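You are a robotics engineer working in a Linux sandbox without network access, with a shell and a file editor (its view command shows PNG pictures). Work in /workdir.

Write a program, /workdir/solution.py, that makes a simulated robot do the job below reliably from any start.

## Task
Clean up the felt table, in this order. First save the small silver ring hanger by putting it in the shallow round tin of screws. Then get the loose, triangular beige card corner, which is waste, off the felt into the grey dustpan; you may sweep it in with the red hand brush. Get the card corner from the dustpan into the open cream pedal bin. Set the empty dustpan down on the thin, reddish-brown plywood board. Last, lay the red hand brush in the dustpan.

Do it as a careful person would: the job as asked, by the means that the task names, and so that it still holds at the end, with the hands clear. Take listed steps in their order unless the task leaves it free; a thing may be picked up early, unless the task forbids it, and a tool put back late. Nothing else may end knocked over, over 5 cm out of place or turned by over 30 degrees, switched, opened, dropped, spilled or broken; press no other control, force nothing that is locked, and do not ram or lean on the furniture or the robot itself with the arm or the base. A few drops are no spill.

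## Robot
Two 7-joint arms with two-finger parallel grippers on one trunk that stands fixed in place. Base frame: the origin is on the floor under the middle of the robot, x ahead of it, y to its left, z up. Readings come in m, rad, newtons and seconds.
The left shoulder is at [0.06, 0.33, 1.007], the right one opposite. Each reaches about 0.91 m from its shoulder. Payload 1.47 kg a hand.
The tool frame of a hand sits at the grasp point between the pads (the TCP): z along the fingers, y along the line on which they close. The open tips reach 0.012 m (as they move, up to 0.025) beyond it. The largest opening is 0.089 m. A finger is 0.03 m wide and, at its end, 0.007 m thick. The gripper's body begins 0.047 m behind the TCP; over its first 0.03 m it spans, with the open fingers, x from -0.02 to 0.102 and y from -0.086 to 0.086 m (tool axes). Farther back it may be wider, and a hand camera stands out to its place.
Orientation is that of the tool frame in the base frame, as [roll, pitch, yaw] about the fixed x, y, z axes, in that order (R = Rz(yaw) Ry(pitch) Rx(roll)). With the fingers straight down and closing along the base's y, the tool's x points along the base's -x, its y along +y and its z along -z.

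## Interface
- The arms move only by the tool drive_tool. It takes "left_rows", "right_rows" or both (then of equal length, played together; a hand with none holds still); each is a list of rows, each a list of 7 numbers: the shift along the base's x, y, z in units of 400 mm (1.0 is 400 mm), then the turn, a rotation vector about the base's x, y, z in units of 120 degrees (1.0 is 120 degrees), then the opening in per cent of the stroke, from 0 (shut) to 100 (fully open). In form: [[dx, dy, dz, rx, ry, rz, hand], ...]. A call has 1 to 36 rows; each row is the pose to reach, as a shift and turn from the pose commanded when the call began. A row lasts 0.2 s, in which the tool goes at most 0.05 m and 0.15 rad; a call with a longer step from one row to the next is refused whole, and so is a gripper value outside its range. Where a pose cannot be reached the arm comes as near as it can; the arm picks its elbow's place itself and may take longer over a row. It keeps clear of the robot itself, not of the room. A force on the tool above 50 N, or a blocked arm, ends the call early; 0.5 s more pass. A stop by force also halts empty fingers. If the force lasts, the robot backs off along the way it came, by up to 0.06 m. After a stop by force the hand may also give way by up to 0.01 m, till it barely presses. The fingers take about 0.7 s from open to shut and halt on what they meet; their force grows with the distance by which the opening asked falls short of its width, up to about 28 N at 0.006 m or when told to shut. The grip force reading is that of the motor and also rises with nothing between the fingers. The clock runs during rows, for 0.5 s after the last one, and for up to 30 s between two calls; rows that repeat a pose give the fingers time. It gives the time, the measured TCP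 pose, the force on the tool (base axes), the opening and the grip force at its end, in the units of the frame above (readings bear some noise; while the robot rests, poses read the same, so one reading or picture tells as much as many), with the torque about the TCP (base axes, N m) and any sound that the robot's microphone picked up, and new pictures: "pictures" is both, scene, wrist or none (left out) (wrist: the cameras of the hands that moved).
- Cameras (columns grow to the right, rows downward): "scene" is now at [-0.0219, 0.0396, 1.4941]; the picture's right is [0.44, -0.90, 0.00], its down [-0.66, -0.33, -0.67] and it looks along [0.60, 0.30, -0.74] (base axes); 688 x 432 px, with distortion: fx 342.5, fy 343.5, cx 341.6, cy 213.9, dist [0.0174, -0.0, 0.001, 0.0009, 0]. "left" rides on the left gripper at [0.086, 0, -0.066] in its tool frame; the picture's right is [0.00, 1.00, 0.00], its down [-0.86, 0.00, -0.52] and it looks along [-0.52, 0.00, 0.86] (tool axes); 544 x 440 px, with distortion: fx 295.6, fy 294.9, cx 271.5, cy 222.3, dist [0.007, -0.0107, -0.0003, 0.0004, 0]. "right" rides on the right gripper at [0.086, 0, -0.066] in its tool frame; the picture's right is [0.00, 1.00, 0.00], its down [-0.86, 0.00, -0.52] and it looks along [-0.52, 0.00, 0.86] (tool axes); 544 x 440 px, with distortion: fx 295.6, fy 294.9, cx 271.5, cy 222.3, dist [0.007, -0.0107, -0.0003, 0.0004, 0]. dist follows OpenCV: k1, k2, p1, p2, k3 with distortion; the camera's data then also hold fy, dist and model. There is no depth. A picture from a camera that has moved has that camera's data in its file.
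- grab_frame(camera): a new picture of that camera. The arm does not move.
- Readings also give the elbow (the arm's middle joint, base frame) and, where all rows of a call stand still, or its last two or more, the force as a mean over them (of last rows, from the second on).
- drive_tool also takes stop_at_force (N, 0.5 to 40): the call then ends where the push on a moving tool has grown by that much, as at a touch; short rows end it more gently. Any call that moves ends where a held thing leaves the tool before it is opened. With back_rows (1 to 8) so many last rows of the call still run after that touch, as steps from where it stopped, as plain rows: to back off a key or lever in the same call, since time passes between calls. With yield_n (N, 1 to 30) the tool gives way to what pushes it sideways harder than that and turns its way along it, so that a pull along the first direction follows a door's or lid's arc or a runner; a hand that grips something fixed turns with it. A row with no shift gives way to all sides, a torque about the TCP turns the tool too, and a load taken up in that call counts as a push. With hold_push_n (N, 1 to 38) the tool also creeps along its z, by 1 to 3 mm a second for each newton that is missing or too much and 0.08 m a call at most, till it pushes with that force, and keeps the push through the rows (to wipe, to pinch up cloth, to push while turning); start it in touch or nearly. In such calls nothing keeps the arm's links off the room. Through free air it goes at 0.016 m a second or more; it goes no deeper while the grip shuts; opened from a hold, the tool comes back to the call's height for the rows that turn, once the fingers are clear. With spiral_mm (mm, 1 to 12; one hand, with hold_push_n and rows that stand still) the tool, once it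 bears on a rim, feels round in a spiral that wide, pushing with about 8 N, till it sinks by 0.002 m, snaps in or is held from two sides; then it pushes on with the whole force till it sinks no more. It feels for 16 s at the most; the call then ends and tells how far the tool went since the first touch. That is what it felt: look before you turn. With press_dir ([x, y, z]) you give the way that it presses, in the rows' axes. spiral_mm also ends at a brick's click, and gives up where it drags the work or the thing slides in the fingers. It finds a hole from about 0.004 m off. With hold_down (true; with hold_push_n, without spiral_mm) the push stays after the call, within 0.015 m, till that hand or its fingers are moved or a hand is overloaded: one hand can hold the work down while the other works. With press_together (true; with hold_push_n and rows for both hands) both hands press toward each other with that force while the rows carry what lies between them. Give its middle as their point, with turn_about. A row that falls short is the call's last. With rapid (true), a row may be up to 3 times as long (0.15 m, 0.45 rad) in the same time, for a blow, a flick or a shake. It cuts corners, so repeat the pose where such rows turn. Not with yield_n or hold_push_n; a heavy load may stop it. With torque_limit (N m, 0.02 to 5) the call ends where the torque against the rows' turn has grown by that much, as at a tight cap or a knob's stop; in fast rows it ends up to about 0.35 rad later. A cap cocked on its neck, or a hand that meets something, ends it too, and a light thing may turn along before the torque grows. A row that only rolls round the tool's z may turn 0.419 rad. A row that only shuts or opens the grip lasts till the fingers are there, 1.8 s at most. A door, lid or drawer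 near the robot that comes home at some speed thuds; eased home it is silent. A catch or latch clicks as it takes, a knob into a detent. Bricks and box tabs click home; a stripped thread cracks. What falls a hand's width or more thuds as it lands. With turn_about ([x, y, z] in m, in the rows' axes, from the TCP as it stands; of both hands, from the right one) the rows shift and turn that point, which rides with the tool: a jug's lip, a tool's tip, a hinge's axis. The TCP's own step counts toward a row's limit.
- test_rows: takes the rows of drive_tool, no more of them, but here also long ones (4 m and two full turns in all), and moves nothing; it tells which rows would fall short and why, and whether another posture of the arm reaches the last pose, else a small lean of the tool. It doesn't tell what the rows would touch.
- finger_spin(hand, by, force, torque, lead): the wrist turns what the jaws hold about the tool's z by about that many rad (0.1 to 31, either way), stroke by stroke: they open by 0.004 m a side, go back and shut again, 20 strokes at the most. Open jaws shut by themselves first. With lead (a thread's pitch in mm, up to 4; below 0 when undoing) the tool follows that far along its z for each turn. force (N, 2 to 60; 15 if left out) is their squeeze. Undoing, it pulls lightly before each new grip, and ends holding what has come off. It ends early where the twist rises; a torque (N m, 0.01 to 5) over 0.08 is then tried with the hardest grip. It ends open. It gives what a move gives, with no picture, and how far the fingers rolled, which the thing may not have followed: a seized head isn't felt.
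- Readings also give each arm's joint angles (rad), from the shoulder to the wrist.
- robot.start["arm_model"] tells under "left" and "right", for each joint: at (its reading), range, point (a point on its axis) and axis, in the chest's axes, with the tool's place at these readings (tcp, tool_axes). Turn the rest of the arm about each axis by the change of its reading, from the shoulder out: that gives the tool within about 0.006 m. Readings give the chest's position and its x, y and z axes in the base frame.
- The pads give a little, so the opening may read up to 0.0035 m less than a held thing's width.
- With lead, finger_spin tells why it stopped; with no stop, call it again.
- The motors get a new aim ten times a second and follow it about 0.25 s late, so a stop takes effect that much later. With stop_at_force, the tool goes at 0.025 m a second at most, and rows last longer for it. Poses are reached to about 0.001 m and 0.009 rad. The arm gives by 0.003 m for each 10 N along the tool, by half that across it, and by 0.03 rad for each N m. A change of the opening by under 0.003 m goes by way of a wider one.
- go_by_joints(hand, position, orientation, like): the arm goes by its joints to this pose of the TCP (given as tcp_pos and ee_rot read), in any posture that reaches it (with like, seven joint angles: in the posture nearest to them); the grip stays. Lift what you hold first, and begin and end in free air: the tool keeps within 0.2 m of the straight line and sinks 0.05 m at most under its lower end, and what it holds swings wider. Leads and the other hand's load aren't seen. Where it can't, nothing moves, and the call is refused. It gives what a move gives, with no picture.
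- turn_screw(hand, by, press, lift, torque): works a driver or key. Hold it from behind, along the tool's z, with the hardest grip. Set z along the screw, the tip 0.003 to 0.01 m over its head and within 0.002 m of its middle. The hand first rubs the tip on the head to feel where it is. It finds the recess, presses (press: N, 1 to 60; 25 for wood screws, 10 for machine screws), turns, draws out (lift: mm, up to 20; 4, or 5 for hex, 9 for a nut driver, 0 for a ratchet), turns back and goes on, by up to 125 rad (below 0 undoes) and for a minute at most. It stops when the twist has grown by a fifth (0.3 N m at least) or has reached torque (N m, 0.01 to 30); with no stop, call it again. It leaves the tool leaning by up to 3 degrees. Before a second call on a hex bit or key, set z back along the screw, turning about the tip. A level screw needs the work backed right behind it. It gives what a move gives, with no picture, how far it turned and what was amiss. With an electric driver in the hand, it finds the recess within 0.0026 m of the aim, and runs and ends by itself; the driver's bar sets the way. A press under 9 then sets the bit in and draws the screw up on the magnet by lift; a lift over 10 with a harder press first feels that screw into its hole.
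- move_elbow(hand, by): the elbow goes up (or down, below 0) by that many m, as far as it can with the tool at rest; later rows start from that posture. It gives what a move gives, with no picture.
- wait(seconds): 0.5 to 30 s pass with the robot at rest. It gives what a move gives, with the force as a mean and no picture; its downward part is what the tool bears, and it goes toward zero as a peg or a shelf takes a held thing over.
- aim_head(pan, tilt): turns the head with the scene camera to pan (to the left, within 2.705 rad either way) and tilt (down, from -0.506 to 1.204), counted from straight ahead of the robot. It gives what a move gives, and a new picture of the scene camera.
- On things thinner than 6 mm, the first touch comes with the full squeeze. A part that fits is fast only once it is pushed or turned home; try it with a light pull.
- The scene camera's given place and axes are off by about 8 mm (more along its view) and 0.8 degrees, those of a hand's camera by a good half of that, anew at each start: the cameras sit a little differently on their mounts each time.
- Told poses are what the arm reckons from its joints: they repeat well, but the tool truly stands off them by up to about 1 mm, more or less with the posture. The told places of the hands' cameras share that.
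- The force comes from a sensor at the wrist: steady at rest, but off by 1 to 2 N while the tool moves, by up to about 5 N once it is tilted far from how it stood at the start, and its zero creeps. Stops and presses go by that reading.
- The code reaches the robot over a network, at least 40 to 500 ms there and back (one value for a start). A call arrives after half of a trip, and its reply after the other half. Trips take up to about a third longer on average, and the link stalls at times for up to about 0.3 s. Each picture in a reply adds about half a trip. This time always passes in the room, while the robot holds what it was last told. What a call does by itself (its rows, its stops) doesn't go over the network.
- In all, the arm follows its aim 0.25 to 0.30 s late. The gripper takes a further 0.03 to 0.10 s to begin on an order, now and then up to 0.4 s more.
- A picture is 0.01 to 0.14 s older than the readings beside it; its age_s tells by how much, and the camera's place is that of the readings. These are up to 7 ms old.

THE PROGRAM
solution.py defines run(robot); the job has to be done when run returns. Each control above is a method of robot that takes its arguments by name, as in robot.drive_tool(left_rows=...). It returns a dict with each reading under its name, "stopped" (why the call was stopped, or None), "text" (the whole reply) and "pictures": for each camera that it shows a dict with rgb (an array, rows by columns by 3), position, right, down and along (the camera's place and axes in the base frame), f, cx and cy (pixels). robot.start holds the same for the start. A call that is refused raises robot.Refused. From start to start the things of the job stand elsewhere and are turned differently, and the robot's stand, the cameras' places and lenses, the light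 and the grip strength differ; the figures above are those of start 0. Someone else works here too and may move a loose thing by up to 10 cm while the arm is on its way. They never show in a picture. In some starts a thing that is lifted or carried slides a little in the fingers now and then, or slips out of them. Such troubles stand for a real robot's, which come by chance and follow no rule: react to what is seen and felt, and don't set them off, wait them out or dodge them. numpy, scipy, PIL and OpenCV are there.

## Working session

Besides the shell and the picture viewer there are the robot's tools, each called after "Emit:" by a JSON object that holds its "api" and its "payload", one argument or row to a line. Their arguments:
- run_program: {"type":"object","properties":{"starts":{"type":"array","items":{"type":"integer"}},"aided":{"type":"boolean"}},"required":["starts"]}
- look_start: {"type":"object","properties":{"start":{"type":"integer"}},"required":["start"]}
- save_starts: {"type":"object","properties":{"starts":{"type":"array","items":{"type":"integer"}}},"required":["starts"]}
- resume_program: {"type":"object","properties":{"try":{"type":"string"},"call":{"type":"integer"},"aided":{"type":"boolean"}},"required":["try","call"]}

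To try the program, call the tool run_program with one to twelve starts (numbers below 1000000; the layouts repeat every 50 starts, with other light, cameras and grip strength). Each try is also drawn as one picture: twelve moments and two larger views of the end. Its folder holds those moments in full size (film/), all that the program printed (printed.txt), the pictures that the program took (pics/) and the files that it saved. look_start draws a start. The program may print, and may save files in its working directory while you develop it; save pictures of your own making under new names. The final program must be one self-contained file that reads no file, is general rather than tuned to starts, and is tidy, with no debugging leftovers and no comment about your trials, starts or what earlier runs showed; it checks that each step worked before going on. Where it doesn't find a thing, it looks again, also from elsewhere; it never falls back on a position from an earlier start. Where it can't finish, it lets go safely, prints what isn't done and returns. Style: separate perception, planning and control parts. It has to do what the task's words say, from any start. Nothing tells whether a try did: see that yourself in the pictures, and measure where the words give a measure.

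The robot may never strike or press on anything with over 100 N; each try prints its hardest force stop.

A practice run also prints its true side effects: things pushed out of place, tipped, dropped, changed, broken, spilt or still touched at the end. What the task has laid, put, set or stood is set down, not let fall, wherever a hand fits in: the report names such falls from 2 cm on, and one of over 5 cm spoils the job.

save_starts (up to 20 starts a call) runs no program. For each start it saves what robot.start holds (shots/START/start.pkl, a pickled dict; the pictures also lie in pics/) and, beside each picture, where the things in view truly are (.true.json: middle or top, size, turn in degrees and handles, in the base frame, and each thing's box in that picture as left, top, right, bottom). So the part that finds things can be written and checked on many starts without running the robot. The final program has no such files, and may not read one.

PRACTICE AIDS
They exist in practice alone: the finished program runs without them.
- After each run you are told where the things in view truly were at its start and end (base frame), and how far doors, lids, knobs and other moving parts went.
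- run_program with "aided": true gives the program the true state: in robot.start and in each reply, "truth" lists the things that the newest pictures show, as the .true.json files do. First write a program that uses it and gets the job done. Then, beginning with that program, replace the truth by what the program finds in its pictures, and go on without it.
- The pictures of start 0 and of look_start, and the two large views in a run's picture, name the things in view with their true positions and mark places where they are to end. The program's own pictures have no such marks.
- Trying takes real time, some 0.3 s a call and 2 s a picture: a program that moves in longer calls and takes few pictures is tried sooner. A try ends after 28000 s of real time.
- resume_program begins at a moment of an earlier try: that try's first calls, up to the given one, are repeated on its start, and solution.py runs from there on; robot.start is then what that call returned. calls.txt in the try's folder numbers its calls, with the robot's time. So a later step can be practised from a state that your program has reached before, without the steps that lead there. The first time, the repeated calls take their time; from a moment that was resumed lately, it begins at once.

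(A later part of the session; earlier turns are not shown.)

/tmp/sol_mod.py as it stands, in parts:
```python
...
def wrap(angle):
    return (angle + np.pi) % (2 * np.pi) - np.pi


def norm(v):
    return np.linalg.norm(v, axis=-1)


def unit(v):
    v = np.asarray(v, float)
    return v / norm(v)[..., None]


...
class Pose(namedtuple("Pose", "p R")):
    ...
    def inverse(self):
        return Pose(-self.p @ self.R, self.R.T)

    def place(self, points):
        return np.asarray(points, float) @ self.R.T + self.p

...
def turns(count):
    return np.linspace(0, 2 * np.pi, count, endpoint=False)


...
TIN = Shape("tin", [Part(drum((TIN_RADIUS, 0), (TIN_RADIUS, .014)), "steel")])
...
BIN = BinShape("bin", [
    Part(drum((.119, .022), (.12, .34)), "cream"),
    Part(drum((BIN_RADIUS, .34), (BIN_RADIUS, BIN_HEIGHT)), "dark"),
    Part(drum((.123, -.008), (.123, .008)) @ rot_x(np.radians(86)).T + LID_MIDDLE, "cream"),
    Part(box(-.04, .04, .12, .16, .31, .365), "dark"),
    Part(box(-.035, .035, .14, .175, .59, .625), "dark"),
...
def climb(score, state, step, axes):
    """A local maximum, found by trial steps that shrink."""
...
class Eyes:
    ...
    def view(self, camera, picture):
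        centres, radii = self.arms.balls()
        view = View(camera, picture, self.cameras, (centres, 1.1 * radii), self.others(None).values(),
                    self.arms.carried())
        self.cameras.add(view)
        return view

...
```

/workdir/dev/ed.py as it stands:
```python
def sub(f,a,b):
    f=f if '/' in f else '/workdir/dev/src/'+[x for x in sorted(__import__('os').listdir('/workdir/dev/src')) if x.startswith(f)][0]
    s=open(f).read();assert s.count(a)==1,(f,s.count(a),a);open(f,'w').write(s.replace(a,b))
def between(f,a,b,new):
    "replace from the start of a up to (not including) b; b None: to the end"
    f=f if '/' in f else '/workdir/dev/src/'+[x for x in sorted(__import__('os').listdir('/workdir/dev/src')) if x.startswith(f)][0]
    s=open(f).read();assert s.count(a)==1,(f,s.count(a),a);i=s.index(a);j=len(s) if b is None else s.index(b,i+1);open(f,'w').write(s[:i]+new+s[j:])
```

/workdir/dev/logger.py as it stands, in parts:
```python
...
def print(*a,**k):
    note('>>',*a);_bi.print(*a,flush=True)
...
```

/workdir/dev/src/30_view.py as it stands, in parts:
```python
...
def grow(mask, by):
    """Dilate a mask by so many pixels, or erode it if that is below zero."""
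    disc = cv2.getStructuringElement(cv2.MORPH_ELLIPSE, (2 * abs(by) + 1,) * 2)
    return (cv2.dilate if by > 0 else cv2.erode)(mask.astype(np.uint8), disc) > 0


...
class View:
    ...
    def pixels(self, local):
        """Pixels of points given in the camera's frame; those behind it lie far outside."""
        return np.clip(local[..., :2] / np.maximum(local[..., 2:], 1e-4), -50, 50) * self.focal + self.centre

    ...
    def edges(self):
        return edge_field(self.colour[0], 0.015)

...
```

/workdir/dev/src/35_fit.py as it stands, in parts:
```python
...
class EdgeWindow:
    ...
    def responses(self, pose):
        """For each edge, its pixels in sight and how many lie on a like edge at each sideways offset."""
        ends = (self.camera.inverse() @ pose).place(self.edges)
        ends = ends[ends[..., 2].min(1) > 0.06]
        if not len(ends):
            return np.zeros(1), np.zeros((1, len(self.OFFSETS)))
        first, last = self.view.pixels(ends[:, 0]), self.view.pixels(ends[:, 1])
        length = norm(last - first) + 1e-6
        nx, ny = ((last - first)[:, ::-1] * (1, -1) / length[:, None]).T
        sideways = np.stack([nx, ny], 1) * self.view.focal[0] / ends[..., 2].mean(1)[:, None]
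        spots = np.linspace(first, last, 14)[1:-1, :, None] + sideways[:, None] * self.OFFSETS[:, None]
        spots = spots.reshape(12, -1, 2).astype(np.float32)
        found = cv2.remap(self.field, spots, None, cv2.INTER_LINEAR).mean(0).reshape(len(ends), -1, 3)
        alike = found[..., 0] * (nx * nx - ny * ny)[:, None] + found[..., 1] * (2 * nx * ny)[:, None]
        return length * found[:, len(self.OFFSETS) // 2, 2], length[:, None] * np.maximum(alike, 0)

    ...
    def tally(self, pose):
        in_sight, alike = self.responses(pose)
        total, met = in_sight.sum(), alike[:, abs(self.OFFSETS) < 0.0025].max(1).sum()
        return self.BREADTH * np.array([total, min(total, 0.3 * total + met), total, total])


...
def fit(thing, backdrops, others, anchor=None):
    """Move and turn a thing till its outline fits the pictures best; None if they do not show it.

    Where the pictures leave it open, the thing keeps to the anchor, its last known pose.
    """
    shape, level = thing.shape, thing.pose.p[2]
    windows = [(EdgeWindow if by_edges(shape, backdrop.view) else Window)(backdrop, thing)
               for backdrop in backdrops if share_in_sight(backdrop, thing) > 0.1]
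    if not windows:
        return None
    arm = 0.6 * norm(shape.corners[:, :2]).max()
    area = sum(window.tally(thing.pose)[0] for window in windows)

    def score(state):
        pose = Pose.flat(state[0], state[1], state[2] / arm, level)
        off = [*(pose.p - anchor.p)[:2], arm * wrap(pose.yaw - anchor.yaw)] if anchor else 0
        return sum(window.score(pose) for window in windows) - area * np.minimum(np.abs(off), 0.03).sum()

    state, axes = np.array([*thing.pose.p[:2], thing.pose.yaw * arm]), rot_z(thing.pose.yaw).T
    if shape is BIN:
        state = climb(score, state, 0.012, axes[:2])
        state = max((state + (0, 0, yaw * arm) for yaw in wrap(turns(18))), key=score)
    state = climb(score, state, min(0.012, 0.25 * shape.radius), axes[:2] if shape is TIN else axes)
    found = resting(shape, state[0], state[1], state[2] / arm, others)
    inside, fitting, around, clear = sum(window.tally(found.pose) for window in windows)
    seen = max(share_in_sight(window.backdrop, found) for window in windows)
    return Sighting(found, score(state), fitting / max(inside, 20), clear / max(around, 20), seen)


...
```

```bash
cd /workdir; cat dev/src/60_control*; cat dev/aided_run.py dev/aided_lib.py dev/logger.py dev/watchdog.py
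```

```text
# ======================================================================================
# Control
# ======================================================================================

class Mishap(Trouble):
    """Something went otherwise than planned; the step can be tried again."""


class Arms:
    """Gives the robot its orders and keeps its latest readings."""

    def __init__(self, robot):
        self.robot, self.readings = robot, dict(robot.start)
        self.opening = {hand: self.width(hand) for hand in HANDS}

    def call(self, control, **arguments):
        reply = getattr(self.robot, control)(**arguments)
        self.readings.update(reply)
        return reply

    def joints(self, hand):
        return np.array(self.readings[f"{hand}_joint angles"])

    def pose(self, hand):
        return Pose(np.array(self.readings[f"{hand}_tcp_pos"]),
                    Rotation.from_euler("xyz", self.readings[f"{hand}_ee_rot"]).as_matrix())

    def width(self, hand):
        return self.readings[f"{hand}_gripper_width"]

    def balls(self):
        """Centres and radii of balls round both arms as they stand."""
        arms = [arm_balls(hand, self.joints(hand), hand_balls(self.width(hand))) for hand in HANDS]
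        return np.vstack([arm[0] for arm in arms]), np.concatenate([arm[1] for arm in arms])

    def play(self, hand, rows, **options):
        """Play rows of (shift, turn, opening); True if nothing stopped them."""
        scaled = [[*(shift / 0.4), *(spin / np.radians(120)), min(100.0, 100 * opening / FULL_OPENING)]
                  for shift, spin, opening in rows]
        return not self.call("drive_tool", **{f"{hand}_rows": scaled}, pictures="none", **options)["stopped"]

    def drive(self, hand, corners, step=0.022, **options):
        """Take the tool along straight lines through some poses; True if nothing stopped it."""
        poses = polyline([self.pose(hand), *corners], step, 0.09)[1:]
        for first in range(0, len(poses), 36):
            start = self.pose(hand)
            rows = [(pose.p - start.p, start.turn_to(pose), self.opening[hand]) for pose in poses[first:first + 36]]
            if not self.play(hand, rows, **options):
                return False
        return True

    def set_opening(self, hand, opening, steps=1):
        openings = np.linspace(self.width(hand), opening, steps + 1)[1:]
        self.opening[hand] = opening
        self.play(hand, [(np.zeros(3), np.zeros(3), max(value, 0.0)) for value in openings])

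    def go(self, hand, joints):
        """Move by the joints; False if the robot finds no way there."""
        pose = tool_pose(hand, joints)
        try:
            reply = self.call("go_by_joints", hand=hand, position=pose.p.tolist(), like=joints.tolist(),
                              orientation=Rotation.from_matrix(pose.R).as_euler("xyz").tolist())
        except self.robot.Refused:
            return False
        if reply["stopped"] and "left the tool" not in reply["stopped"]:
            raise Mishap("a move was stopped on its way")
        return True

    def match_elbow(self, hand, joints):
        """Bring the elbow to the height that it has in a posture."""
        rise = link_frames(hand, joints)[2][0][2] - link_frames(hand, self.joints(hand))[2][0][2]
        if abs(rise) > 0.005:
            self.call("move_elbow", hand=hand, by=float(rise))


class Handler:
    """Takes things and sets them down, looking again at every stage."""

    JOINT_STEP = 0.5
    EMPTY = 0.0012

    def __init__(self, arms, eyes):
        self.arms, self.eyes = arms, eyes
        self.hand, self.load = None, None
        self.rng = np.random.default_rng(0)

    def planner(self):
        return Planner(self.eyes.things, self.eyes.walls, {hand: self.arms.joints(hand) for hand in HANDS})

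    def room(self, hand):
        load = self.load if hand == self.hand else None
        return self.planner().room(hand, self.arms.width(hand) + (0.02 if load else 0), load)

    def travel(self, hand, goal):
        """Go to a posture by the joints, round everything that is in the way."""
        margin, barred = TRAVEL_MARGIN, []
        for _ in range(8):
            path = Router(self.room(hand), self.arms.joints(hand), goal, margin, barred, self.rng).path()
            if path is None:
                margin /= 2
                if margin < 0.005:
                    break
                continue
            stray = self.pass_through(hand, path)
            if stray is None:
                return
            barred.append(stray)
        raise Mishap("no free way for the arm")

    def pass_through(self, hand, path):
        """Follow a path in short steps; gives the first posture that the arm did not take, if any."""
        for a, b in zip([self.arms.joints(hand), *path], path):
            for step in np.linspace(a, b, int(abs(b - a).max() / self.JOINT_STEP) + 2)[1:]:
                if not self.arms.go(hand, step):
                    return step
                self.check_load()
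                meant, taken = arm_balls(hand, np.array([step, self.arms.joints(hand)]), PALM_BALLS)[0]
                if norm(meant - taken).max() > 0.025 and not np.allclose(step, path[-1]):
                    return step
        return None

    def use(self, hand):
        """Make a hand the working one, with the other arm out of its way."""
        if hand != self.hand:
            self.rest(other_hand(hand))
            self.hand = hand

    def rest(self, hand):
        self.travel(hand, self.planner().rest(hand))

    def check_load(self):
        if self.load and self.arms.width(self.hand) < self.EMPTY:
            shape, pose = self.load.shape, self.arms.pose(self.hand) @ self.load.pose
            self.load = None
            self.eyes.lose(shape.name, pose.place(shape.middle))
            raise Mishap(f"the {shape.name} slipped out of the fingers")

    def line_is_free(self, room, line, taking):
        """Whether the arm, as it stands, can take the tool along a line."""
        corners = [self.arms.pose(self.hand), *line]
        clearance = room.along(self.arms.joints(self.hand)[None], polyline(corners, 0.03))[0][0]
        return clearance > -GRAZE and room.tool_fits(polyline(corners, 0.015)[::-1], taking)

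    def enter(self, visit, room, taking):
        """Go to the outer end of a line, in a posture in which the line is free."""
        self.travel(self.hand, visit.entry)
        if not self.line_is_free(room, visit.line, taking):
            self.arms.match_elbow(self.hand, visit.entry)

    def leave(self, line):
        """Back out along a line from wherever the tool stands on it."""
        here = self.arms.pose(self.hand)
        way = hover_line(line, bool(self.load))[::-1]
        self.arms.drive(self.hand, [pose for pose in way[:-1] if pose.p[2] > here.p[2] + 0.002] + way[-1:])

    def close_in(self, end, force):
        """Go the last short way, and stop at a touch."""
        self.arms.drive(self.hand, [self.arms.pose(self.hand).toward(end, 0.2), end], stop_at_force=force)

    def take(self, plan):
        """Pick up a thing as planned."""
        hand, shape, grasp, line = plan.hand, plan.shape, plan.grasp, plan.pick.line
        load = Load(shape, grasp.pose.inverse())
        self.use(hand)
        self.arms.set_opening(hand, grasp.opening)
        self.enter(plan.pick, self.planner().room(hand, grasp.opening, load), True)
        try:
            for hovering in (False, True):
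                if not self.eyes.check(hand, shape.name) or self.eyes.things[shape.name].shape is not shape:
                    raise Mishap(f"the {shape.name} is not where it was")
                line = moved_line(line, self.eyes.things[shape.name].pose @ grasp.pose)
                if not self.line_is_free(self.planner().room(hand, grasp.opening, load),
                                         line[-1:] if hovering else line[1:], True):
                    raise Mishap(f"the way to the {shape.name} is not free")
                if not hovering and not self.arms.drive(hand, hover_line(line, False)[1:]):
                    raise Mishap("the hand met something")
            self.close_in(line[-1], 4)
            if norm(self.arms.pose(hand).p - line[-1].p) > 0.004:
                raise Mishap(f"the hand did not get down to the {shape.name}")
            self.arms.set_opening(hand, 0.0, steps=2 + int(60 * grasp.opening))
            if not max(0.3 * grasp.width, self.EMPTY) < self.arms.width(hand) < grasp.width + 0.012:
                self.arms.set_opening(hand, grasp.opening)
                raise Mishap(f"the fingers did not get hold of the {shape.name}")
        except Mishap:
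            self.leave(line)
            raise
        self.load = load
        self.leave(line)
        self.check_load()

    def put(self, target, goals_for, touch):
        """Take the load to the best of its goals, and let go of it there."""
        for _ in range(5):
            room = self.room(self.hand)
            seen = self.eyes.things[target]
            found = self.planner().best_goal(room, goals_for(self.load.shape, seen),
                                             self.arms.joints(self.hand)[None], np.zeros(1))
            if not found:
                raise Mishap(f"the {target} is out of reach")
            _, goal, _, visit = found
            self.enter(visit, room, False)
            if self.lower(target, seen.pose.inverse() @ goal.pose, visit.line, touch):
                return
        raise Mishap(f"no way to set the {self.load.shape.name} down")

    def lower(self, target, goal, line, touch):
        """Go down a line to a goal given in the target's frame, and let go; False if that cannot be done."""
        hand = self.hand
        for hovering in (False, True):
            found = self.eyes.check(hand, target, self.load)
            self.check_load()
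            aim = self.eyes.things[target].pose @ goal @ self.load.pose.inverse()
            free = found and norm(aim.p - line[-1].p) < 0.035
            if free:
                line = moved_line(line, aim)
                free = self.line_is_free(self.room(hand), line[-1:] if hovering else line[1:], False)
            if not free or not hovering and not self.arms.drive(hand, hover_line(line, True)[1:]):
                self.leave(line)
                return False
        self.close_in(line[-1].raised(-0.006 if touch else 0), touch or 3)
        self.check_load()
        self.let_go()
        self.leave(line)
        return True

    def let_go(self):
        shape, pose = self.load.shape, self.arms.pose(self.hand) @ self.load.pose
        self.load, width = None, self.arms.width(self.hand)
        self.arms.set_opening(self.hand, width + np.clip(width, 0.015, 0.02), steps=3)
        self.eyes.expect(shape, pose)


def moved_line(line, end):
    """A line shifted and turned to a new end; a large change is a mishap."""
    if norm(end.p - line[-1].p) > 0.035 or norm(line[-1].turn_to(end)) > 0.6:
        raise Mishap("something has moved")
    return [Pose(pose.p + end.p - line[-1].p, end.R) for pose in line]
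def run(robot):
    arms=Arms(robot);eyes=Eyes(arms);H=CTX['H']=Handler(arms,eyes);CTX['stage']='survey'
    eyes.head(eyes.things['bin'].pose.p+0.3*UP);eyes.head(eyes.things['tin'].pose.p,0.1)
    for name,target,gf,touch in (('hanger','tin',goals_in_tin,0),('card','dustpan',card_goals_in_pan,3),('card','bin',goals_in_bin,0),('dustpan','board',goals_on_board,6),('brush','dustpan',brush_goals_in_pan,6)):
        for attempt in range(3):
            note('=====',name,target,attempt)
            try:
                if not H.load:
                    if name not in eyes.things: print('not seen');break
                    CTX['stage']=('look',name,target)
                    if target in('board',) or name=='brush': eyes.head(eyes.things[name].pose.p,0.1)
                    th=eyes.things[name];plan=H.planner().transfer(th,gf(th.shape,eyes.things[target]))
                    if not plan: print('no plan',name);break
                    note('plan',plan.hand,'%.1f'%plan.cost,plan.grasp.pose.p,'lean %.0f roll %.0f'%(np.degrees(np.arccos(-plan.grasp.pose.R[2,2])),np.degrees(np.arcsin(plan.grasp.pose.R[2,1]))))
                    CTX['stage']=('take',name,target);H.take(plan);CTX['stage']=('held',name,target);eyes.check(H.hand,name,H.load)
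                CTX['stage']=('put',name,target);H.put(target,gf,touch);CTX['stage']=('done',name,target);eyes.check(H.hand,name)
                if target in ('tin','bin'): eyes.things.pop(name,None)
                break
            except Mishap as e:
                print('MISHAP',name,e);CTX['stage']=('mishap',name,target);eyes.head(eyes.things[name].pose.p*[1,1,0]+0.8*UP)
    CTX['stage']='end';eyes.head(eyes.things['board'].pose.p,0.1)
class Eyes:
    def __init__(s,arms):
        s.arms=arms;s.things={};s.read(arms.readings)
        pan=s.things['dustpan'].pose;n=-pan.R[:,0];n=n*np.cos(0.13)-UP*np.sin(0.13);s.walls=[Wall(n,pan.place((-(0.85-0.288),0,0))@n)]
    def read(s,r,skip=None):
        seen=[]
        for t in r.get('truth',[]):
            n=NAMES.get(t['name'])
            if n and n!=skip:
                z=t['foot_top_z'][0];z=0.8 if z<0.8015 else z
                s.things[n]=Thing(STANCES[n][0],Pose.flat(*t['centre'][:2],np.radians(t['yaw']+(135 if n=='card' else 0)),z));seen.append(n)
        return seen
    def check(s,hand,name,load=None):
        s.read(s.arms.call('grab_frame',camera=hand),load and load.shape.name)
        if load and load.shape.name=='dustpan' or name=='bin': s.head(s.things[name].pose.p+(0.3*UP if name=='bin' else 0),0,load and load.shape.name)
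        return True
    def in_hand(s,hand,load): return load
    def lose(s,name,p): pass
    def expect(s,shape,pose): s.things[shape.name]=Thing(shape,pose)
    def head(s,p,up=0,skip=None):
        d=p-HEAD;s.read(s.arms.call('aim_head',pan=float(bearing(d)),tilt=float(min(1.2,np.arctan2(-d[2],norm(d[:2]))-up))),skip)

import pickle as _pk, builtins as _bi, time as _time
NAMES={'picture hanger':'hanger','screw tin':'tin','card corner':'card','dustpan':'dustpan','pedal bin':'bin','plywood backing board':'board','hand brush':'brush'}
np.set_printoptions(precision=3,suppress=True,linewidth=220)
_call=Arms.call;LAST={};PICS=[];CTX={};_LOG=[]
def note(*a):
    if not _LOG: _LOG.append(open('log.txt','w'))
    _bi.print(*a,file=_LOG[0],flush=True)
def print(*a,**k):
    note('>>',*a);_bi.print(*a,flush=True)
def keep(arms,r):
    for c,p in (r.get('pictures') or {}).items():
        H=CTX.get('H');load=H and H.load
        PICS.append(dict(camera=c,position=np.array(p['position']),along=np.array(p['along']),n=CTX.get('n',0),stage=CTX.get('stage'),truth=r.get('truth'),
            readings={k:v for k,v in arms.readings.items() if k.startswith(('left_','right_'))},
            load=(H.hand,load.shape.name,load.pose.p,load.pose.R) if load else None))
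        _pk.dump(PICS,open('pics.pkl','wb'))
def call(self,control,**a):
    if not PICS: keep(self,self.robot.start)
    CTX['n']=CTX.get('n',0)+1
    try: r=_call(self,control,**a)
    except self.robot.Refused as e: note('REFUSED',control,e,a.get('like'));raise
    keep(self,r)
    h=a.get('hand') or ('left' if 'left_rows' in a else 'right' if 'right_rows' in a else None);o='%3d %6.1f %s '%(CTX['n'],r.get('time',0),control[:5])
    if h: o+='%s p%s w%.4f F%s '%(h[0],self.pose(h).p,self.width(h),np.array(r[h+'_wrist_force']))
    if 'camera' in a: o+=a['camera']
    if 'like' in a and abs(self.joints(h)-a['like']).max()>.15: o+='dq%s '%(self.joints(h)-a['like']).round(2)
    if r.get('stopped'): o+='STOP '+r['stopped'][:110]
    snd=[l for l in r.get('text','').split('\n') if 'heard' in l.lower() or 'thud' in l.lower()]
    if snd: o+=' SOUND %s'%snd
    for t in r.get('truth') or []:
        n=NAMES.get(t['name'])
        if n:
            v=(*t['centre'],t['yaw'],t['tilt'])
            if n in LAST and (norm(np.array(v[:3])-LAST[n][:3])>0.002 or abs(v[3]-LAST[n][3])>1.5 or abs(v[4]-LAST[n][4])>1.5):
                o+=' [%s %s'%(n,v)
                if h: o+=' rel%s'%self.pose(h).local(v[:3])
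                o+=']';LAST[n]=v
            LAST.setdefault(n,v)
    note(o);return r
Arms.call=call

import threading as _th, os as _os, sys as _sys
_inner_run = run
def run(robot):
    def _die():
        print('WATCHDOG: too long'); _sys.stdout.flush(); _os._exit(3)
    _t = _th.Timer(WATCHDOG_S, _die); _t.daemon = True; _t.start()
    try:
        _inner_run(robot)
    finally:
        _t.cancel()
```

```bash
cd /workdir; cat dev/tedge.py dev/data.py dev/common.py dev/ttrack.py dev/ed.py dev/show.py
```

```text
from data import *
S=module();n=sys.argv[1];rng=np.random.default_rng(0);R=[];F=[]
for ep in RUNS[:8]:
    for e in episode(S,ep):
        v=e['view']
        if not v.close or not resting(e,n) or e['stage']=='survey': continue
        t=true_thing(S,e,n);others={k:true_thing(S,e,k) for k in S.STANCES if k!=n and resting(e,k)};B=S.Backdrop(v,t.shape,t.pose.p[2],others)
        if S.share_in_sight(B,t)<.2 or not S.shows_well(v,t): continue
        p=S.Pose.flat(*(t.pose.p[:2]+.006*S.heading(rng.random()*7)[:2]),t.pose.yaw+.02,t.pose.p[2]);s=S.fit(S.Thing(t.shape,p),[B],others,p)
        d=t.pose.local(s.thing.pose.p)*1000;R.append((*d[:2],np.degrees(S.wrap(s.thing.pose.yaw-t.pose.yaw)),s.fill,s.seen))
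        if abs(d[:2]).max()>6 or s.fill<.7: print(e['tag'],e['stage'][:2],np.round(R[-1],2))
        for a in S.turns(4):
            p=t.pose@S.Pose.flat(*(.05*S.heading(a))[:2],0,0);s=S.fit(S.Thing(t.shape,p),[B],others,p)
            if s and np.linalg.norm(s.thing.pose.p-t.pose.p)>.015: F.append(s.fill)
print(len(R),np.percentile(R,[0,10,50,90,100],axis=0).round(2));print('false fill',len(F),np.percentile(F,[10,50,90,97,100]).round(2))
import sys,time; sys.path.insert(0,'/workdir/dev')
from common import *; from logs import entries
RUNS=sorted(os.path.basename(os.path.dirname(p)) for p in glob.glob('/workdir/runs/0[1-9]*/pics.pkl') if int(p.split('/')[3][:3])>=13)
def raw(ep):
    "list of dict(camera,pic,readings,T,stage,load,tag)"
    if isinstance(ep,int):
        d,T=load(ep);T={NAMES.get(k,k):t for k,t in T.items()}
        return [dict(camera=c,pic=d['pictures'][c],readings=d,T=T,stage='survey',load=None,tag='%d %s'%(ep,c[0])) for c in ('scene','left','right')]
    out=[];known={}
    for e in entries(ep):
        known={**known,**e['T']}
        out.append(dict(camera=e['camera'],pic=loadpic(e['file']),readings=e['readings'],T=known,seen=set(e['T']),stage=e['stage'],load=e['load'],tag=ep[1:3]+'/'+ep[9:]+' '+os.path.basename(e['file'])[:5]))
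    first={}
    for e in out[::-1]: first.update({k:e['T'][k] for k in e['seen']})
    for e in out: e['T']={**first,**e['T']}
    return out
def episode(S,ep):
    es=raw(ep);M=S.Cameras();f='/workdir/dev/cal/%s.npy'%ep
    for e in es:
        th=[true_thing(S,e,n) for n in S.STANCES if resting(e,n)] if e['stage']!='survey' else [];carried=[]
        if e['load']:
            h,n,p,R=e['load'];r=e['readings'];tool=S.Pose(np.array(r[h+'_tcp_pos']),S.Rotation.from_euler('xyz',r[h+'_ee_rot']).as_matrix());carried=[S.Thing(S.STANCES[n][0],tool@S.Pose(p,R))]
        e['view']=S.View(e['camera'],e['pic'],M,balls_of(S,e['readings']),th,carried)
    if os.path.exists(f): M.errors=np.load(f);M.offset=M.offsets(M.errors)
    else:
        for e in es[:6]: M.add(e['view'])
        np.save(f,M.errors)
    return es
def true_thing(S,e,n):
    t=e['T'].get(n)
    if t is None: return None
    if n=='bin':
        l=e['T'].get('pedal bin lid')
        yaw=np.radians(t['yaw'])
    else: yaw=np.radians(t['yaw']+(135 if n=='card' else 0))
    z=t['foot_top_z'][0];z=0.8 if z<0.8015 else z
    return S.Thing(S.STANCES[n][0],S.Pose.flat(*t['centre'][:2],yaw,z))
def resting(e,n):
    t=e['T'].get(n);return t is not None and t['tilt']<6 and t['foot_top_z'][0]<0.812 and not (e['load'] and e['load'][1]==n)
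if __name__=='__main__':
    S=module();os.makedirs('/workdir/dev/cal',exist_ok=True)
    for ep in starts()+RUNS:
        t=time.time();es=episode(S,ep);print(ep,len(es),'%.1f'%(time.time()-t),end=' | ',flush=True)
import pickle,json,glob,os
import numpy as np
def load(s):
    d=pickle.load(open(f'/workdir/shots/{s}/start.pkl','rb'))
    T={}
    for c in ('scene','left','right'):
        for t in json.load(open(f'/workdir/shots/{s}/pics/000_{c}.true.json'))['things']: T[t['name']]=t
    return d,T
def starts(): return sorted(int(os.path.basename(p)) for p in glob.glob('/workdir/shots/*'))
import cv2
def proj(p,X):
    X=np.asarray(X,float);d=X-p['position'];z=d@p['along'];x=d@p['right']/z;y=d@p['down']/z;k=p['dist'];r2=x*x+y*y;f=1+k[0]*r2+k[1]*r2*r2
    u=p['f']*(x*f+2*k[2]*x*y+k[3]*(r2+2*x*x))+p['cx'];v=p['fy']*(y*f+k[2]*(r2+2*y*y)+2*k[3]*x*y)+p['cy']
    bad=(z<0.02)|(r2>2.5)
    return np.stack([np.where(bad,-99,u),np.where(bad,-99,v)],-1)
def ray(p,uv):
    K=np.array([[p['f'],0,p['cx']],[0,p['fy'],p['cy']],[0,0,1]]);n=cv2.undistortPoints(np.array(uv,float).reshape(-1,1,2),K,np.array(p['dist'],float)).reshape(-1,2)
    return n[:,:1]*p['right']+n[:,1:]*p['down']+p['along']
def onz(p,uv,z):
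    r=ray(p,uv);return p['position']+r*((z-p['position'][2])/r[:,2])[:,None]
def tri(obs):
    A=np.zeros((3,3));b=np.zeros(3)
    for p,uv in obs:
        r=ray(p,[uv])[0];r/=np.linalg.norm(r);M=np.eye(3)-np.outer(r,r);A+=M;b+=M@p['position']
    X=np.linalg.solve(A,b);return X,[float(np.linalg.norm(proj(p,X)-uv).round(1)) for p,uv in obs]
def ortho(p,x0,x1,y0,y1,res,z=0.8,grid=0.1):
    xs=np.arange(x1,x0,-res);ys=np.arange(y1,y0,-res);X=np.stack(np.broadcast_arrays(xs[:,None],ys[None],z),-1);uv=proj(p,X).astype(np.float32)
    im=cv2.remap(p['rgb'],uv[...,0],uv[...,1],cv2.INTER_LINEAR)
    if grid:
        for x in np.arange(np.ceil(x0/grid)*grid,x1,grid):
            r=int(round((x1-x)/res));im[max(r,0):r+1,::3]=(0,255,255);cv2.putText(im,'%.2f'%x,(0,r),0,0.35,(255,255,0))
        for y in np.arange(np.ceil(y0/grid)*grid,y1,grid):
            c=int(round((y1-y)/res));im[::3,max(c,0):c+1]=(0,255,255);cv2.putText(im,'%.2f'%y,(c,10),0,0.35,(255,255,0))
    return im
def loadpic(f):
    p=json.load(open(f[:-4]+'.json'));p={k:(np.array(v) if isinstance(v,list) else v) for k,v in p.items()};p['rgb']=cv2.imread(f)[...,::-1].copy();return p
def src():
    return ''.join(open(f).read() for f in sorted(glob.glob('/workdir/dev/src/*.py')))
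def module():
    import types,sys
    open('/tmp/sol_mod.py','w').write(src());m=types.ModuleType('sol');exec(compile(src(),'/tmp/sol_mod.py','exec'),m.__dict__);return m
def balls_of(S,r):
    C=[];R=[]
    if 'left_joint angles' not in r:
        c,p=list(r['pictures'].items())[0]
        if c=='scene': return np.zeros((0,3)),np.zeros(0)
        tool=S.Pose(p['position'],np.stack([p['right'],p['down'],p['along']],1))@S.HAND_CAMERA.inverse();b=S.hand_balls(0.089)
        return tool.place(b[:,:3]),b[:,3]*1.1+0.003
    for h in S.HANDS:
        c,rr,_=S.arm_balls(h,np.array(r[h+'_joint angles']),S.hand_balls(r[h+'_gripper_width']));C.append(c);R.append(rr)
    return np.vstack(C),np.concatenate(R)*1.1
NAMES={'picture hanger':'hanger','screw tin':'tin','card corner':'card','dustpan':'dustpan','pedal bin':'bin','plywood backing board':'board','hand brush':'brush'}
def truth_things(S,T):
    out={}
    for k,n in NAMES.items():
        if k in T:
            t=T[k];yaw=np.radians(t['yaw']+(135 if n=='card' else 0))
            out[n]=S.Thing(S.STANCES[n][0],S.Pose.flat(*t['centre'][:2],yaw))
    return out
def truth_wall(S,things):
    pan=things['dustpan'].pose;n=-pan.R[:,0];n=n*np.cos(0.13)-S.UP*np.sin(0.13)
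    foot=pan.place((-(0.85-0.288),0,0));return [S.Wall(n,foot@n)]
"replay logged runs through Eyes"
from data import *
S=module()
class FakeArms:
    load=None
    def balls(s): c,r=balls_of(S,s.e['readings']);return c,r/1.1
    def carried(s):
        if not s.e['load']: return []
        h,n,p,R=s.e['load'];r=s.e['readings'];tool=S.Pose(np.array(r[h+'_tcp_pos']),S.Rotation.from_euler('xyz',r[h+'_ee_rot']).as_matrix());return [S.Thing(S.STANCES[n][0],tool@S.Pose(p,R))]
def err(th,tr):
    sym={'board':np.pi,'tin':1e-6}.get(th.shape.name,2*np.pi);d=(th.pose.yaw-tr.pose.yaw+sym/2)%sym-sym/2
    return np.linalg.norm((S.middle_of(th)-S.middle_of(tr))[:2])*1000,np.degrees(d)
for ep in sys.argv[1:]:
    es=raw(ep);A=FakeArms();E=S.Eyes(A);V=[];t0=time.time();o=ep+':';last={};prev=None
    for k,e in enumerate(es):
        A.e=e;c=A.carried();A.load=S.Load(c[0].shape,None) if c else None
        if prev and not c: E.expect(*prev[0])
        prev=c;v=E.view(e['camera'],e['pic'])
        if e['stage']=='survey':
            V.append(v)
            if es[k+1]['stage']!='survey':
                for n in S.LEAST: E.find(n,V)
                E.map_room(V);o+=' survey '+' '.join('%s %.0f/%.0f'%(n[:3],*err(t,true_thing(S,e,n))) for n,t in E.things.items())+'\n  '
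            continue
        st=e['stage'];f={'take':st[1],'put':st[2],'done':st[1],'look':st[1],'mishap':st[1]}.get(st[0])
        if st[0]=='done' and st[2] in('tin','bin'): E.things.pop(f,None);f=st[2]
        if f and not(A.load and A.load.shape.name==f):
            ok=E.find(f,[v],everywhere=not E.knows(f))
            if e['camera']!='scene' or ok: o+=' %s:%s'%(e['tag'][-5:-2]+st[0][0]+f[:3],'%.0f/%.0f'%err(E.things[f],true_thing(S,e,f))+('' if E.things[f].shape is S.STANCES[f][0] else '*') if ok else 'NO(%.1f)'%(E.share_seen(f,[v]) if f in E.things else -1))
        d0=set(E.doubted);E.review([v],f);E.map_room([v])
        for n,t in E.others(f).items():
            a=err(t,true_thing(S,e,n))
            if (a[0]>12 or abs(a[1])>6) and last.get(n)!=a: o+=' [%s %s %.0f/%.0f]'%(e['tag'][-5:],n,*a)
            last[n]=a
        if E.doubted-d0: o+=' [%s DOUBT %s]'%(e['tag'][-5:],E.doubted-d0)
    W=truth_wall(S,{'dustpan':true_thing(S,es[0],'dustpan')})[0]
    print(o,'wall %.0f'%(1000*(E.walls[0].offset-W.offset)),'%.0fs'%(time.time()-t0),flush=True)
def sub(f,a,b):
    f=f if '/' in f else '/workdir/dev/src/'+[x for x in sorted(__import__('os').listdir('/workdir/dev/src')) if x.startswith(f)][0]
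    s=open(f).read();assert s.count(a)==1,(f,s.count(a),a);open(f,'w').write(s.replace(a,b))
def between(f,a,b,new):
    "replace from the start of a up to (not including) b; b None: to the end"
    f=f if '/' in f else '/workdir/dev/src/'+[x for x in sorted(__import__('os').listdir('/workdir/dev/src')) if x.startswith(f)][0]
    s=open(f).read();assert s.count(a)==1,(f,s.count(a),a);i=s.index(a);j=len(s) if b is None else s.index(b,i+1);open(f,'w').write(s[:i]+new+s[j:])
from data import *; from mont import mont
def draw(S,v,things,col=(0,255,0),im=None):
    im=np.clip(255*(v.rgb/255.)**0.75,0,255).astype(np.uint8) if im is None else im
    for sh,pose in things:
        for p in sh.parts:
            o=v.outline(v.pose.local(pose.place(p.points)))
            if o is not None: cv2.polylines(im,[cv2.convexHull(np.round(o*8).astype(np.int32))],True,col,1,cv2.LINE_AA,3)
    return im
def gray(a,lo=-1,hi=1): return np.repeat((np.clip((a-lo)/(hi-lo),0,1)*255).astype(np.uint8)[...,None],3,2)
if __name__=='__main__':
    S=module();ims=[];n,col=sys.argv[1:3]
    for a in sys.argv[3:]:
        ep,k=a.split(':');ep=int(ep) if ep.isdigit() else ep;e=episode(S,ep)[int(k)];v=e['view'];t=true_thing(S,e,n)
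        im=draw(S,v,[t]);im[~v.free]//=2;ims+=[im,gray(S.Backdrop(v,t.shape,.8,{}).evidence(col))]
    mont(ims,'/workdir/view/a.png',4,0.7,['']*len(ims))
```

```bash
cd /workdir/dev; export OMP_NUM_THREADS=1; python3 - <<'E'
from ed import *
sub('35','(nx * nx - ny * ny)[:, None]','(ny * ny - nx * nx)[:, None]')
sub('/workdir/dev/tedge.py',"if abs(d[:2]).max()>6 or s.fill<.7: print","if (abs(d[:2]).max()>6 or s.fill<.7) and len(sys.argv)>2: print")
E
timeout 280 python3 tedge.py dustpan & timeout 280 python3 tedge.py bin > /tmp/b.txt; wait; cat /tmp/b.txt
```

```text
127 [[-4.64 -9.45 -1.91  1.    0.19]
 [-2.58 -1.77 -0.55  1.    0.35]
 [ 0.13  0.37 -0.04  1.    0.63]
 [ 2.26  2.02  0.53  1.    0.85]
 [ 3.54  4.31  1.32  1.    0.93]]
false fill 381 [0.73 0.85 1.   1.   1.  ]
21 [[-2.96 -3.08 -1.8   1.    0.42]
 [-2.58 -2.39  0.41  1.    0.48]
 [-0.59  0.53  1.15  1.    0.68]
 [ 1.51  2.13  3.9   1.    0.85]
 [ 3.28  2.21  7.03  1.    0.87]]
false fill 26 [0.53 0.63 0.85 0.89 0.89]
```

```bash
cd /workdir/dev; export OMP_NUM_THREADS=1; python3 - <<'E'
from ed import *
sub('35','min(total, 0.3 * total + met)','met')
sub('/workdir/dev/tedge.py',"print('false fill'","print('false fill'")
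E
timeout 280 python3 tedge.py dustpan & timeout 280 python3 tedge.py bin > /tmp/b.txt; wait; cat /tmp/b.txt
```

```text
127 [[-4.64 -9.45 -1.91  0.75  0.19]
 [-2.58 -1.77 -0.55  0.86  0.35]
 [ 0.13  0.37 -0.04  0.94  0.63]
 [ 2.26  2.02  0.53  0.98  0.85]
 [ 3.54  4.31  1.32  1.    0.93]]
false fill 381 [0.43 0.55 0.73 0.81 0.96]
21 [[-2.96 -3.08 -1.8   0.89  0.42]
 [-2.58 -2.39  0.41  0.9   0.48]
 [-0.59  0.53  1.15  0.97  0.68]
 [ 1.51  2.13  3.9   0.99  0.85]
 [ 3.28  2.21  7.03  1.08  0.87]]
false fill 26 [0.23 0.33 0.55 0.59 0.59]
```

```bash
cd /workdir/dev; export OMP_NUM_THREADS=1; python3 - <<'E'
from ed import *
between('35','class EdgeWindow:','def by_edges','''class EdgeWindow:
    """A close picture of a large thing, judged by its edges."""

    OFFSETS = np.linspace(-0.012, 0.012, 25)
    BREADTH = 20

    def __init__(self, backdrop, thing):
        self.backdrop, self.view, self.camera = backdrop, backdrop.view, backdrop.view.pose
        self.edges = thing.shape.edges
        self.lengthwise = abs(self.edges[:, 1] - self.edges[:, 0]).argmax(1) == 0
        self.field = np.dstack([*self.view.edges, np.ones(self.view.size)]).astype(np.float32)
        self.field *= grow(backdrop.open, -2)[..., None]

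    def responses(self, pose):
        """For each edge, its pixels in sight and how many lie on a like edge at each sideways offset."""
        ends = (self.camera.inverse() @ pose).place(self.edges)
        first, last = self.view.pixels(ends[:, 0]), self.view.pixels(ends[:, 1])
        length = norm(last - first) * (ends[..., 2].min(1) > 0.06)
        nx, ny = unit((last - first)[:, ::-1] * (1, -1) + 1e-6).T
        sideways = np.stack([nx, ny], 1) * self.view.focal[0] / np.maximum(ends[..., 2].mean(1), 0.06)[:, None]
        spots = np.linspace(first, last, 14)[1:-1, :, None] + sideways[:, None] * self.OFFSETS[:, None]
        spots = spots.reshape(12, -1, 2).astype(np.float32)
        found = cv2.remap(self.field, spots, None, cv2.INTER_LINEAR).mean(0).reshape(len(ends), -1, 3)
        alike = found[..., 0] * (ny * ny - nx * nx)[:, None] + found[..., 1] * (2 * nx * ny)[:, None]
        return length * found[:, len(self.OFFSETS) // 2, 2], length[:, None] * np.maximum(alike, 0)

    def score(self, pose):
        return self.BREADTH * (self.responses(pose)[1] * (1 - abs(self.OFFSETS) / 0.012)).max(1).sum()

    def tally(self, pose):
        """As for a window; of the edges along and across the thing, those that fit worse count."""
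        in_sight, alike = self.responses(pose)
        met = alike[:, abs(self.OFFSETS) < 0.0025].max(1)
        fill = min((met[kind].sum() + 10) / (in_sight[kind].sum() + 15) for kind in (self.lengthwise, ~self.lengthwise))
        return self.BREADTH * in_sight.sum() * np.array([1, fill, 1, 1])


''')
E
timeout 280 python3 tedge.py dustpan v & timeout 280 python3 tedge.py bin > /tmp/b.txt; wait; cat /tmp/b.txt
```

```text
13/16 141_l ('take', 'brush') [-3.52 -3.6  -0.21  0.67  0.19]
13/22 061_r ('put', 'card') [ 0.06 -2.72 -0.04  0.55  0.6 ]
13/22 153_l ('take', 'brush') [-1.74 -9.45  0.81  0.74  0.35]
127 [[-4.64 -9.45 -1.91  0.55  0.19]
 [-2.58 -1.77 -0.55  0.8   0.35]
 [ 0.13  0.37 -0.04  0.91  0.63]
 [ 2.26  2.02  0.53  0.96  0.85]
 [ 3.54  4.31  1.32  0.98  0.93]]
false fill 381 [0.22 0.39 0.58 0.7  0.91]
21 [[-2.96 -3.08 -1.8   0.81  0.42]
 [-2.58 -2.39  0.41  0.86  0.48]
 [-0.59  0.53  1.15  0.94  0.68]
 [ 1.51  2.13  3.9   0.97  0.85]
 [ 3.28  2.21  7.03  1.05  0.87]]
false fill 26 [0.18 0.29 0.5  0.56 0.6 ]
```

```bash
cd /workdir/dev; export OMP_NUM_THREADS=1; python3 - <<'E'
from ed import *
sub('35','''    if shape is BIN:
        state = climb(score, state, 0.012, axes[:2])
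        state = max((state + (0, 0, yaw * arm) for yaw in wrap(turns(18))), key=score)
    state = climb(score, state, min(0.012, 0.25 * shape.radius), axes[:2] if shape is TIN else axes)
''','''    if shape is TIN or shape is BIN and all(window.view.close for window in windows):
        axes = axes[:2]
    elif shape is BIN and not anchor:
        state = climb(score, state, 0.012, axes[:2])
        state = max((state + (0, 0, yaw * arm) for yaw in wrap(turns(18))), key=score)
    state = climb(score, state, min(0.012, 0.25 * shape.radius), axes)
''')
E
timeout 500 python3 ttrack.py 013_start9 013_start22 013_start2 013_start15 > /tmp/a.txt & timeout 500 python3 ttrack.py 013_start27 013_start8 013_start16 013_start33 > /tmp/b.txt; wait; cat /tmp/a.txt /tmp/b.txt
```

```text
013_start9: survey bin 6/-2 dus 4/-0 boa 4/-0 car 5/-3 tin 9/-0 han 3/-3
   014than:3/0 016than:2/0 030ptin:4/-0 032ptin:7/-0 037dtin:5/-0 [037_r DOUBT {'card'}] 043tcar:8/-1 046tcar:9/0 055pdus:2/-0 058pdus:2/-0 063dcar:7/-0 066tcar:7/-0 069tcar:15/-1 081pbin:2/-2 084pbin:3/-2 085pbin:1/4 090dbin:1/4 091ldus:2/0 105tdus:2/-0 108tdus:2/-1 112mdus:3/-1 [112_s bin 1/11] 113ldus:2/-0 [113_s bin 1/11] 116tdus:1/-0 118tdus:2/-1 129pboa:NO(0.1) 130pboa:9/-0 [130_s bin 2/11] 132pboa:NO(0.1) 133pboa:7/-0 137ddus:3/-0 [138_s bin 2/7] 145tbru:2/-2 147tbru:3/1 155pdus:1/-0 157pdus:1/-0 162dbru:4/-0 wall -16 11s
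013_start22: survey bin 4/1 dus 1/0 boa 2/0 car 5/1 tin 3/-0 bru 9/-1 han 2/0
   014than:1/0 [014_l DOUBT {'dustpan'}] 016than:2/0 025ptin:3/-0 027ptin:5/-0 032dtin:3/-0 044tcar:5/-0 046tcar:10/-0 058pdus:NO(0.5) [058_r tin 15/-0] 061pdus:NO(0.3) 066dcar:NO(1.0) 082tcar:NO(1.0) 085tcar:5/1 105pbin:1/1 106pbin:2/-1 108pbin:1/-1 109pbin:4/-1 114dbin:1/-1 115ldus:1/1 126tdus:1/1 129tdus:1/1 139pboa:5/1 140pboa:7/2 142pboa:NO(0.0) 143pboa:5/1 147ddus:2/-1 153tbru:9/0 155tbru:9/0 167pdus:1/-0 169pdus:1/-0 174dbru:7/0 wall 0 13s
013_start2: survey bin 2/-1 dus 1/0 boa 3/-0 car 2/1 tin 2/-0 bru 8/1 han 2/-3
   013than:1/0 015than:1/-3 025mhan:437/111 032than:420/3 034mhan:421/-9 043tcar:1/1 [043_l hanger 421/-9] 046tcar:1/1 057pdus:1/0 059pdus:2/1 064dcar:2/1 067tcar:2/1 070tcar:2/0 080pbin:1/-1 081pbin:1/-0 083pbin:1/-0 084pbin:2/-0 089dbin:1/-0 090ldus:1/0 096tdus:1/0 098tdus:3/0 114pboa:NO(0.0) 115pboa:3/-0 117pboa:NO(0.0) 118pboa:3/-1 122ddus:2/0 132tbru:6/2 134tbru:12/1 142pdus:8/-2 144pdus:2/-0 149dbru:9/0 wall -9 11s
013_start15: survey bin 7/0 dus 1/0 boa 9/0 car 5/1 tin 8/-0 bru 5/-0 han 4/0
   018than:3/0 020than:4/0 030ptin:NO(0.2) 049tcar:5/1 051tcar:3/-0 060pdus:1/0 062pdus:1/0 067dcar:3/-1 089tcar:3/-1 091tcar:1/-1 108ldus:1/-0 123tdus:2/0 125tdus:2/0 139pboa:NO(0.0) 140pboa:8/0 142pboa:NO(0.0) 143pboa:7/0 147ddus:6/0 159tbru:3/1 165tbru:3/1 171tbru:3/1 wall -12 14s
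013_start27: survey bin 3/0 dus 5/-0 boa 4/0 car 5/2 tin 2/0 bru 10/-1 han 3/-3
   011than:2/0 014than:3/0 022ptin:5/0 025ptin:7/0 030dtin:4/0 034tcar:8/0 037tcar:8/0 046pdus:3/-1 049pdus:5/2 054dcar:2/0 058tcar:2/0 060tcar:5/0 072pbin:3/0 073pbin:4/-0 075pbin:3/-0 076pbin:3/-0 081dbin:0/-0 082ldus:3/0 090tdus:2/0 092tdus:2/-0 108pboa:NO(0.1) 109pboa:4/0 111pboa:NO(0.0) 112pboa:4/0 116ddus:5/-1 125tbru:7/-2 127tbru:3/-2 132mbru:34/4* 133lbru:18/-1* 136tbru:4/0* 138tbru:5/0* wall -5 12s
013_start8: survey bin 3/-2 dus 2/-1 boa 3/-1 car 6/-0 tin 3/-0 han 2/0
   013than:1/0 015than:2/0 023ptin:2/-0 026ptin:5/-0 031dtin:2/-0 037tcar:2/1 039tcar:2/1 049pdus:1/0 051pdus:0/0 056dcar:3/-0 059tcar:3/-0 062tcar:3/-0 073pbin:1/-2 074pbin:1/-0 076pbin:3/-0 077pbin:4/-0 082dbin:1/-0 083ldus:2/-0 091tdus:2/-0 094tdus:3/-0 110tdus:4/-0 112tdus:3/-0 121tdus:3/0 123tdus:4/0 138pboa:NO(0.0) 139pboa:3/-0 141pboa:NO(0.0) 142pboa:3/-1 146ddus:3/-0 153tbru:5/-0 156tbru:5/-0 160mbru:45/-11* 161lbru:45/-11* 164tbru:6/-2* 166tbru:NO(0.5) 173pdus:2/0 175pdus:1/-0 180dbru:NO(0.6) wall -15 12s
013_start16: survey bin 1/1 dus 2/0 boa 3/-0 car 2/-1 tin 2/-0 bru 7/-1 han 1/0
   013than:1/0 015than:1/0 025ptin:1/-0 028ptin:3/-0 033dtin:1/-0 038tcar:2/0 040tcar:2/0 049pdus:2/-0 051pdus:1/-0 057dcar:1/-0 061tcar:2/1 063tcar:2/-0 077pbin:3/1 078pbin:3/1 080pbin:4/1 081pbin:3/1 [081_s DOUBT {'board'}] 086dbin:1/1 087ldus:2/0 094tdus:5/-0 096tdus:2/0 111pboa:NO(0.0) 112pboa:5/0 114pboa:NO(0.0) 115pboa:9/2 119ddus:5/-0 129tbru:7/-0 131tbru:11/-0 137mbru:1/3* 138lbru:1/3* 141tbru:3/1* 143tbru:3/-1* 155pdus:3/-0 157pdus:2/-0 161dbru:4/2* wall -10 11s
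013_start33: survey bin 2/1 dus 3/0 boa 3/0 car 1/-1 tin 3/-0 bru 7/-1 han 2/0
   014than:1/0 017than:1/0 025ptin:1/-0 028ptin:4/-0 033dtin:2/-0 038tcar:4/1 040tcar:4/1 051pdus:2/0 053pdus:4/0 058dcar:3/0 069tcar:4/-1 072tcar:4/0 082pbin:1/1 083pbin:2/-1 085pbin:2/-1 086pbin:3/-1 091dbin:1/-1 092ldus:1/0 098tdus:3/-0 100tdus:2/-0 114pboa:NO(0.0) 115pboa:2/0 117pboa:NO(0.0) 118pboa:2/-0 122ddus:1/0 133tbru:0/-1 135tbru:2/-1 145pdus:1/-0 147pdus:1/-0 151dbru:1/-0 wall -0 10s
```

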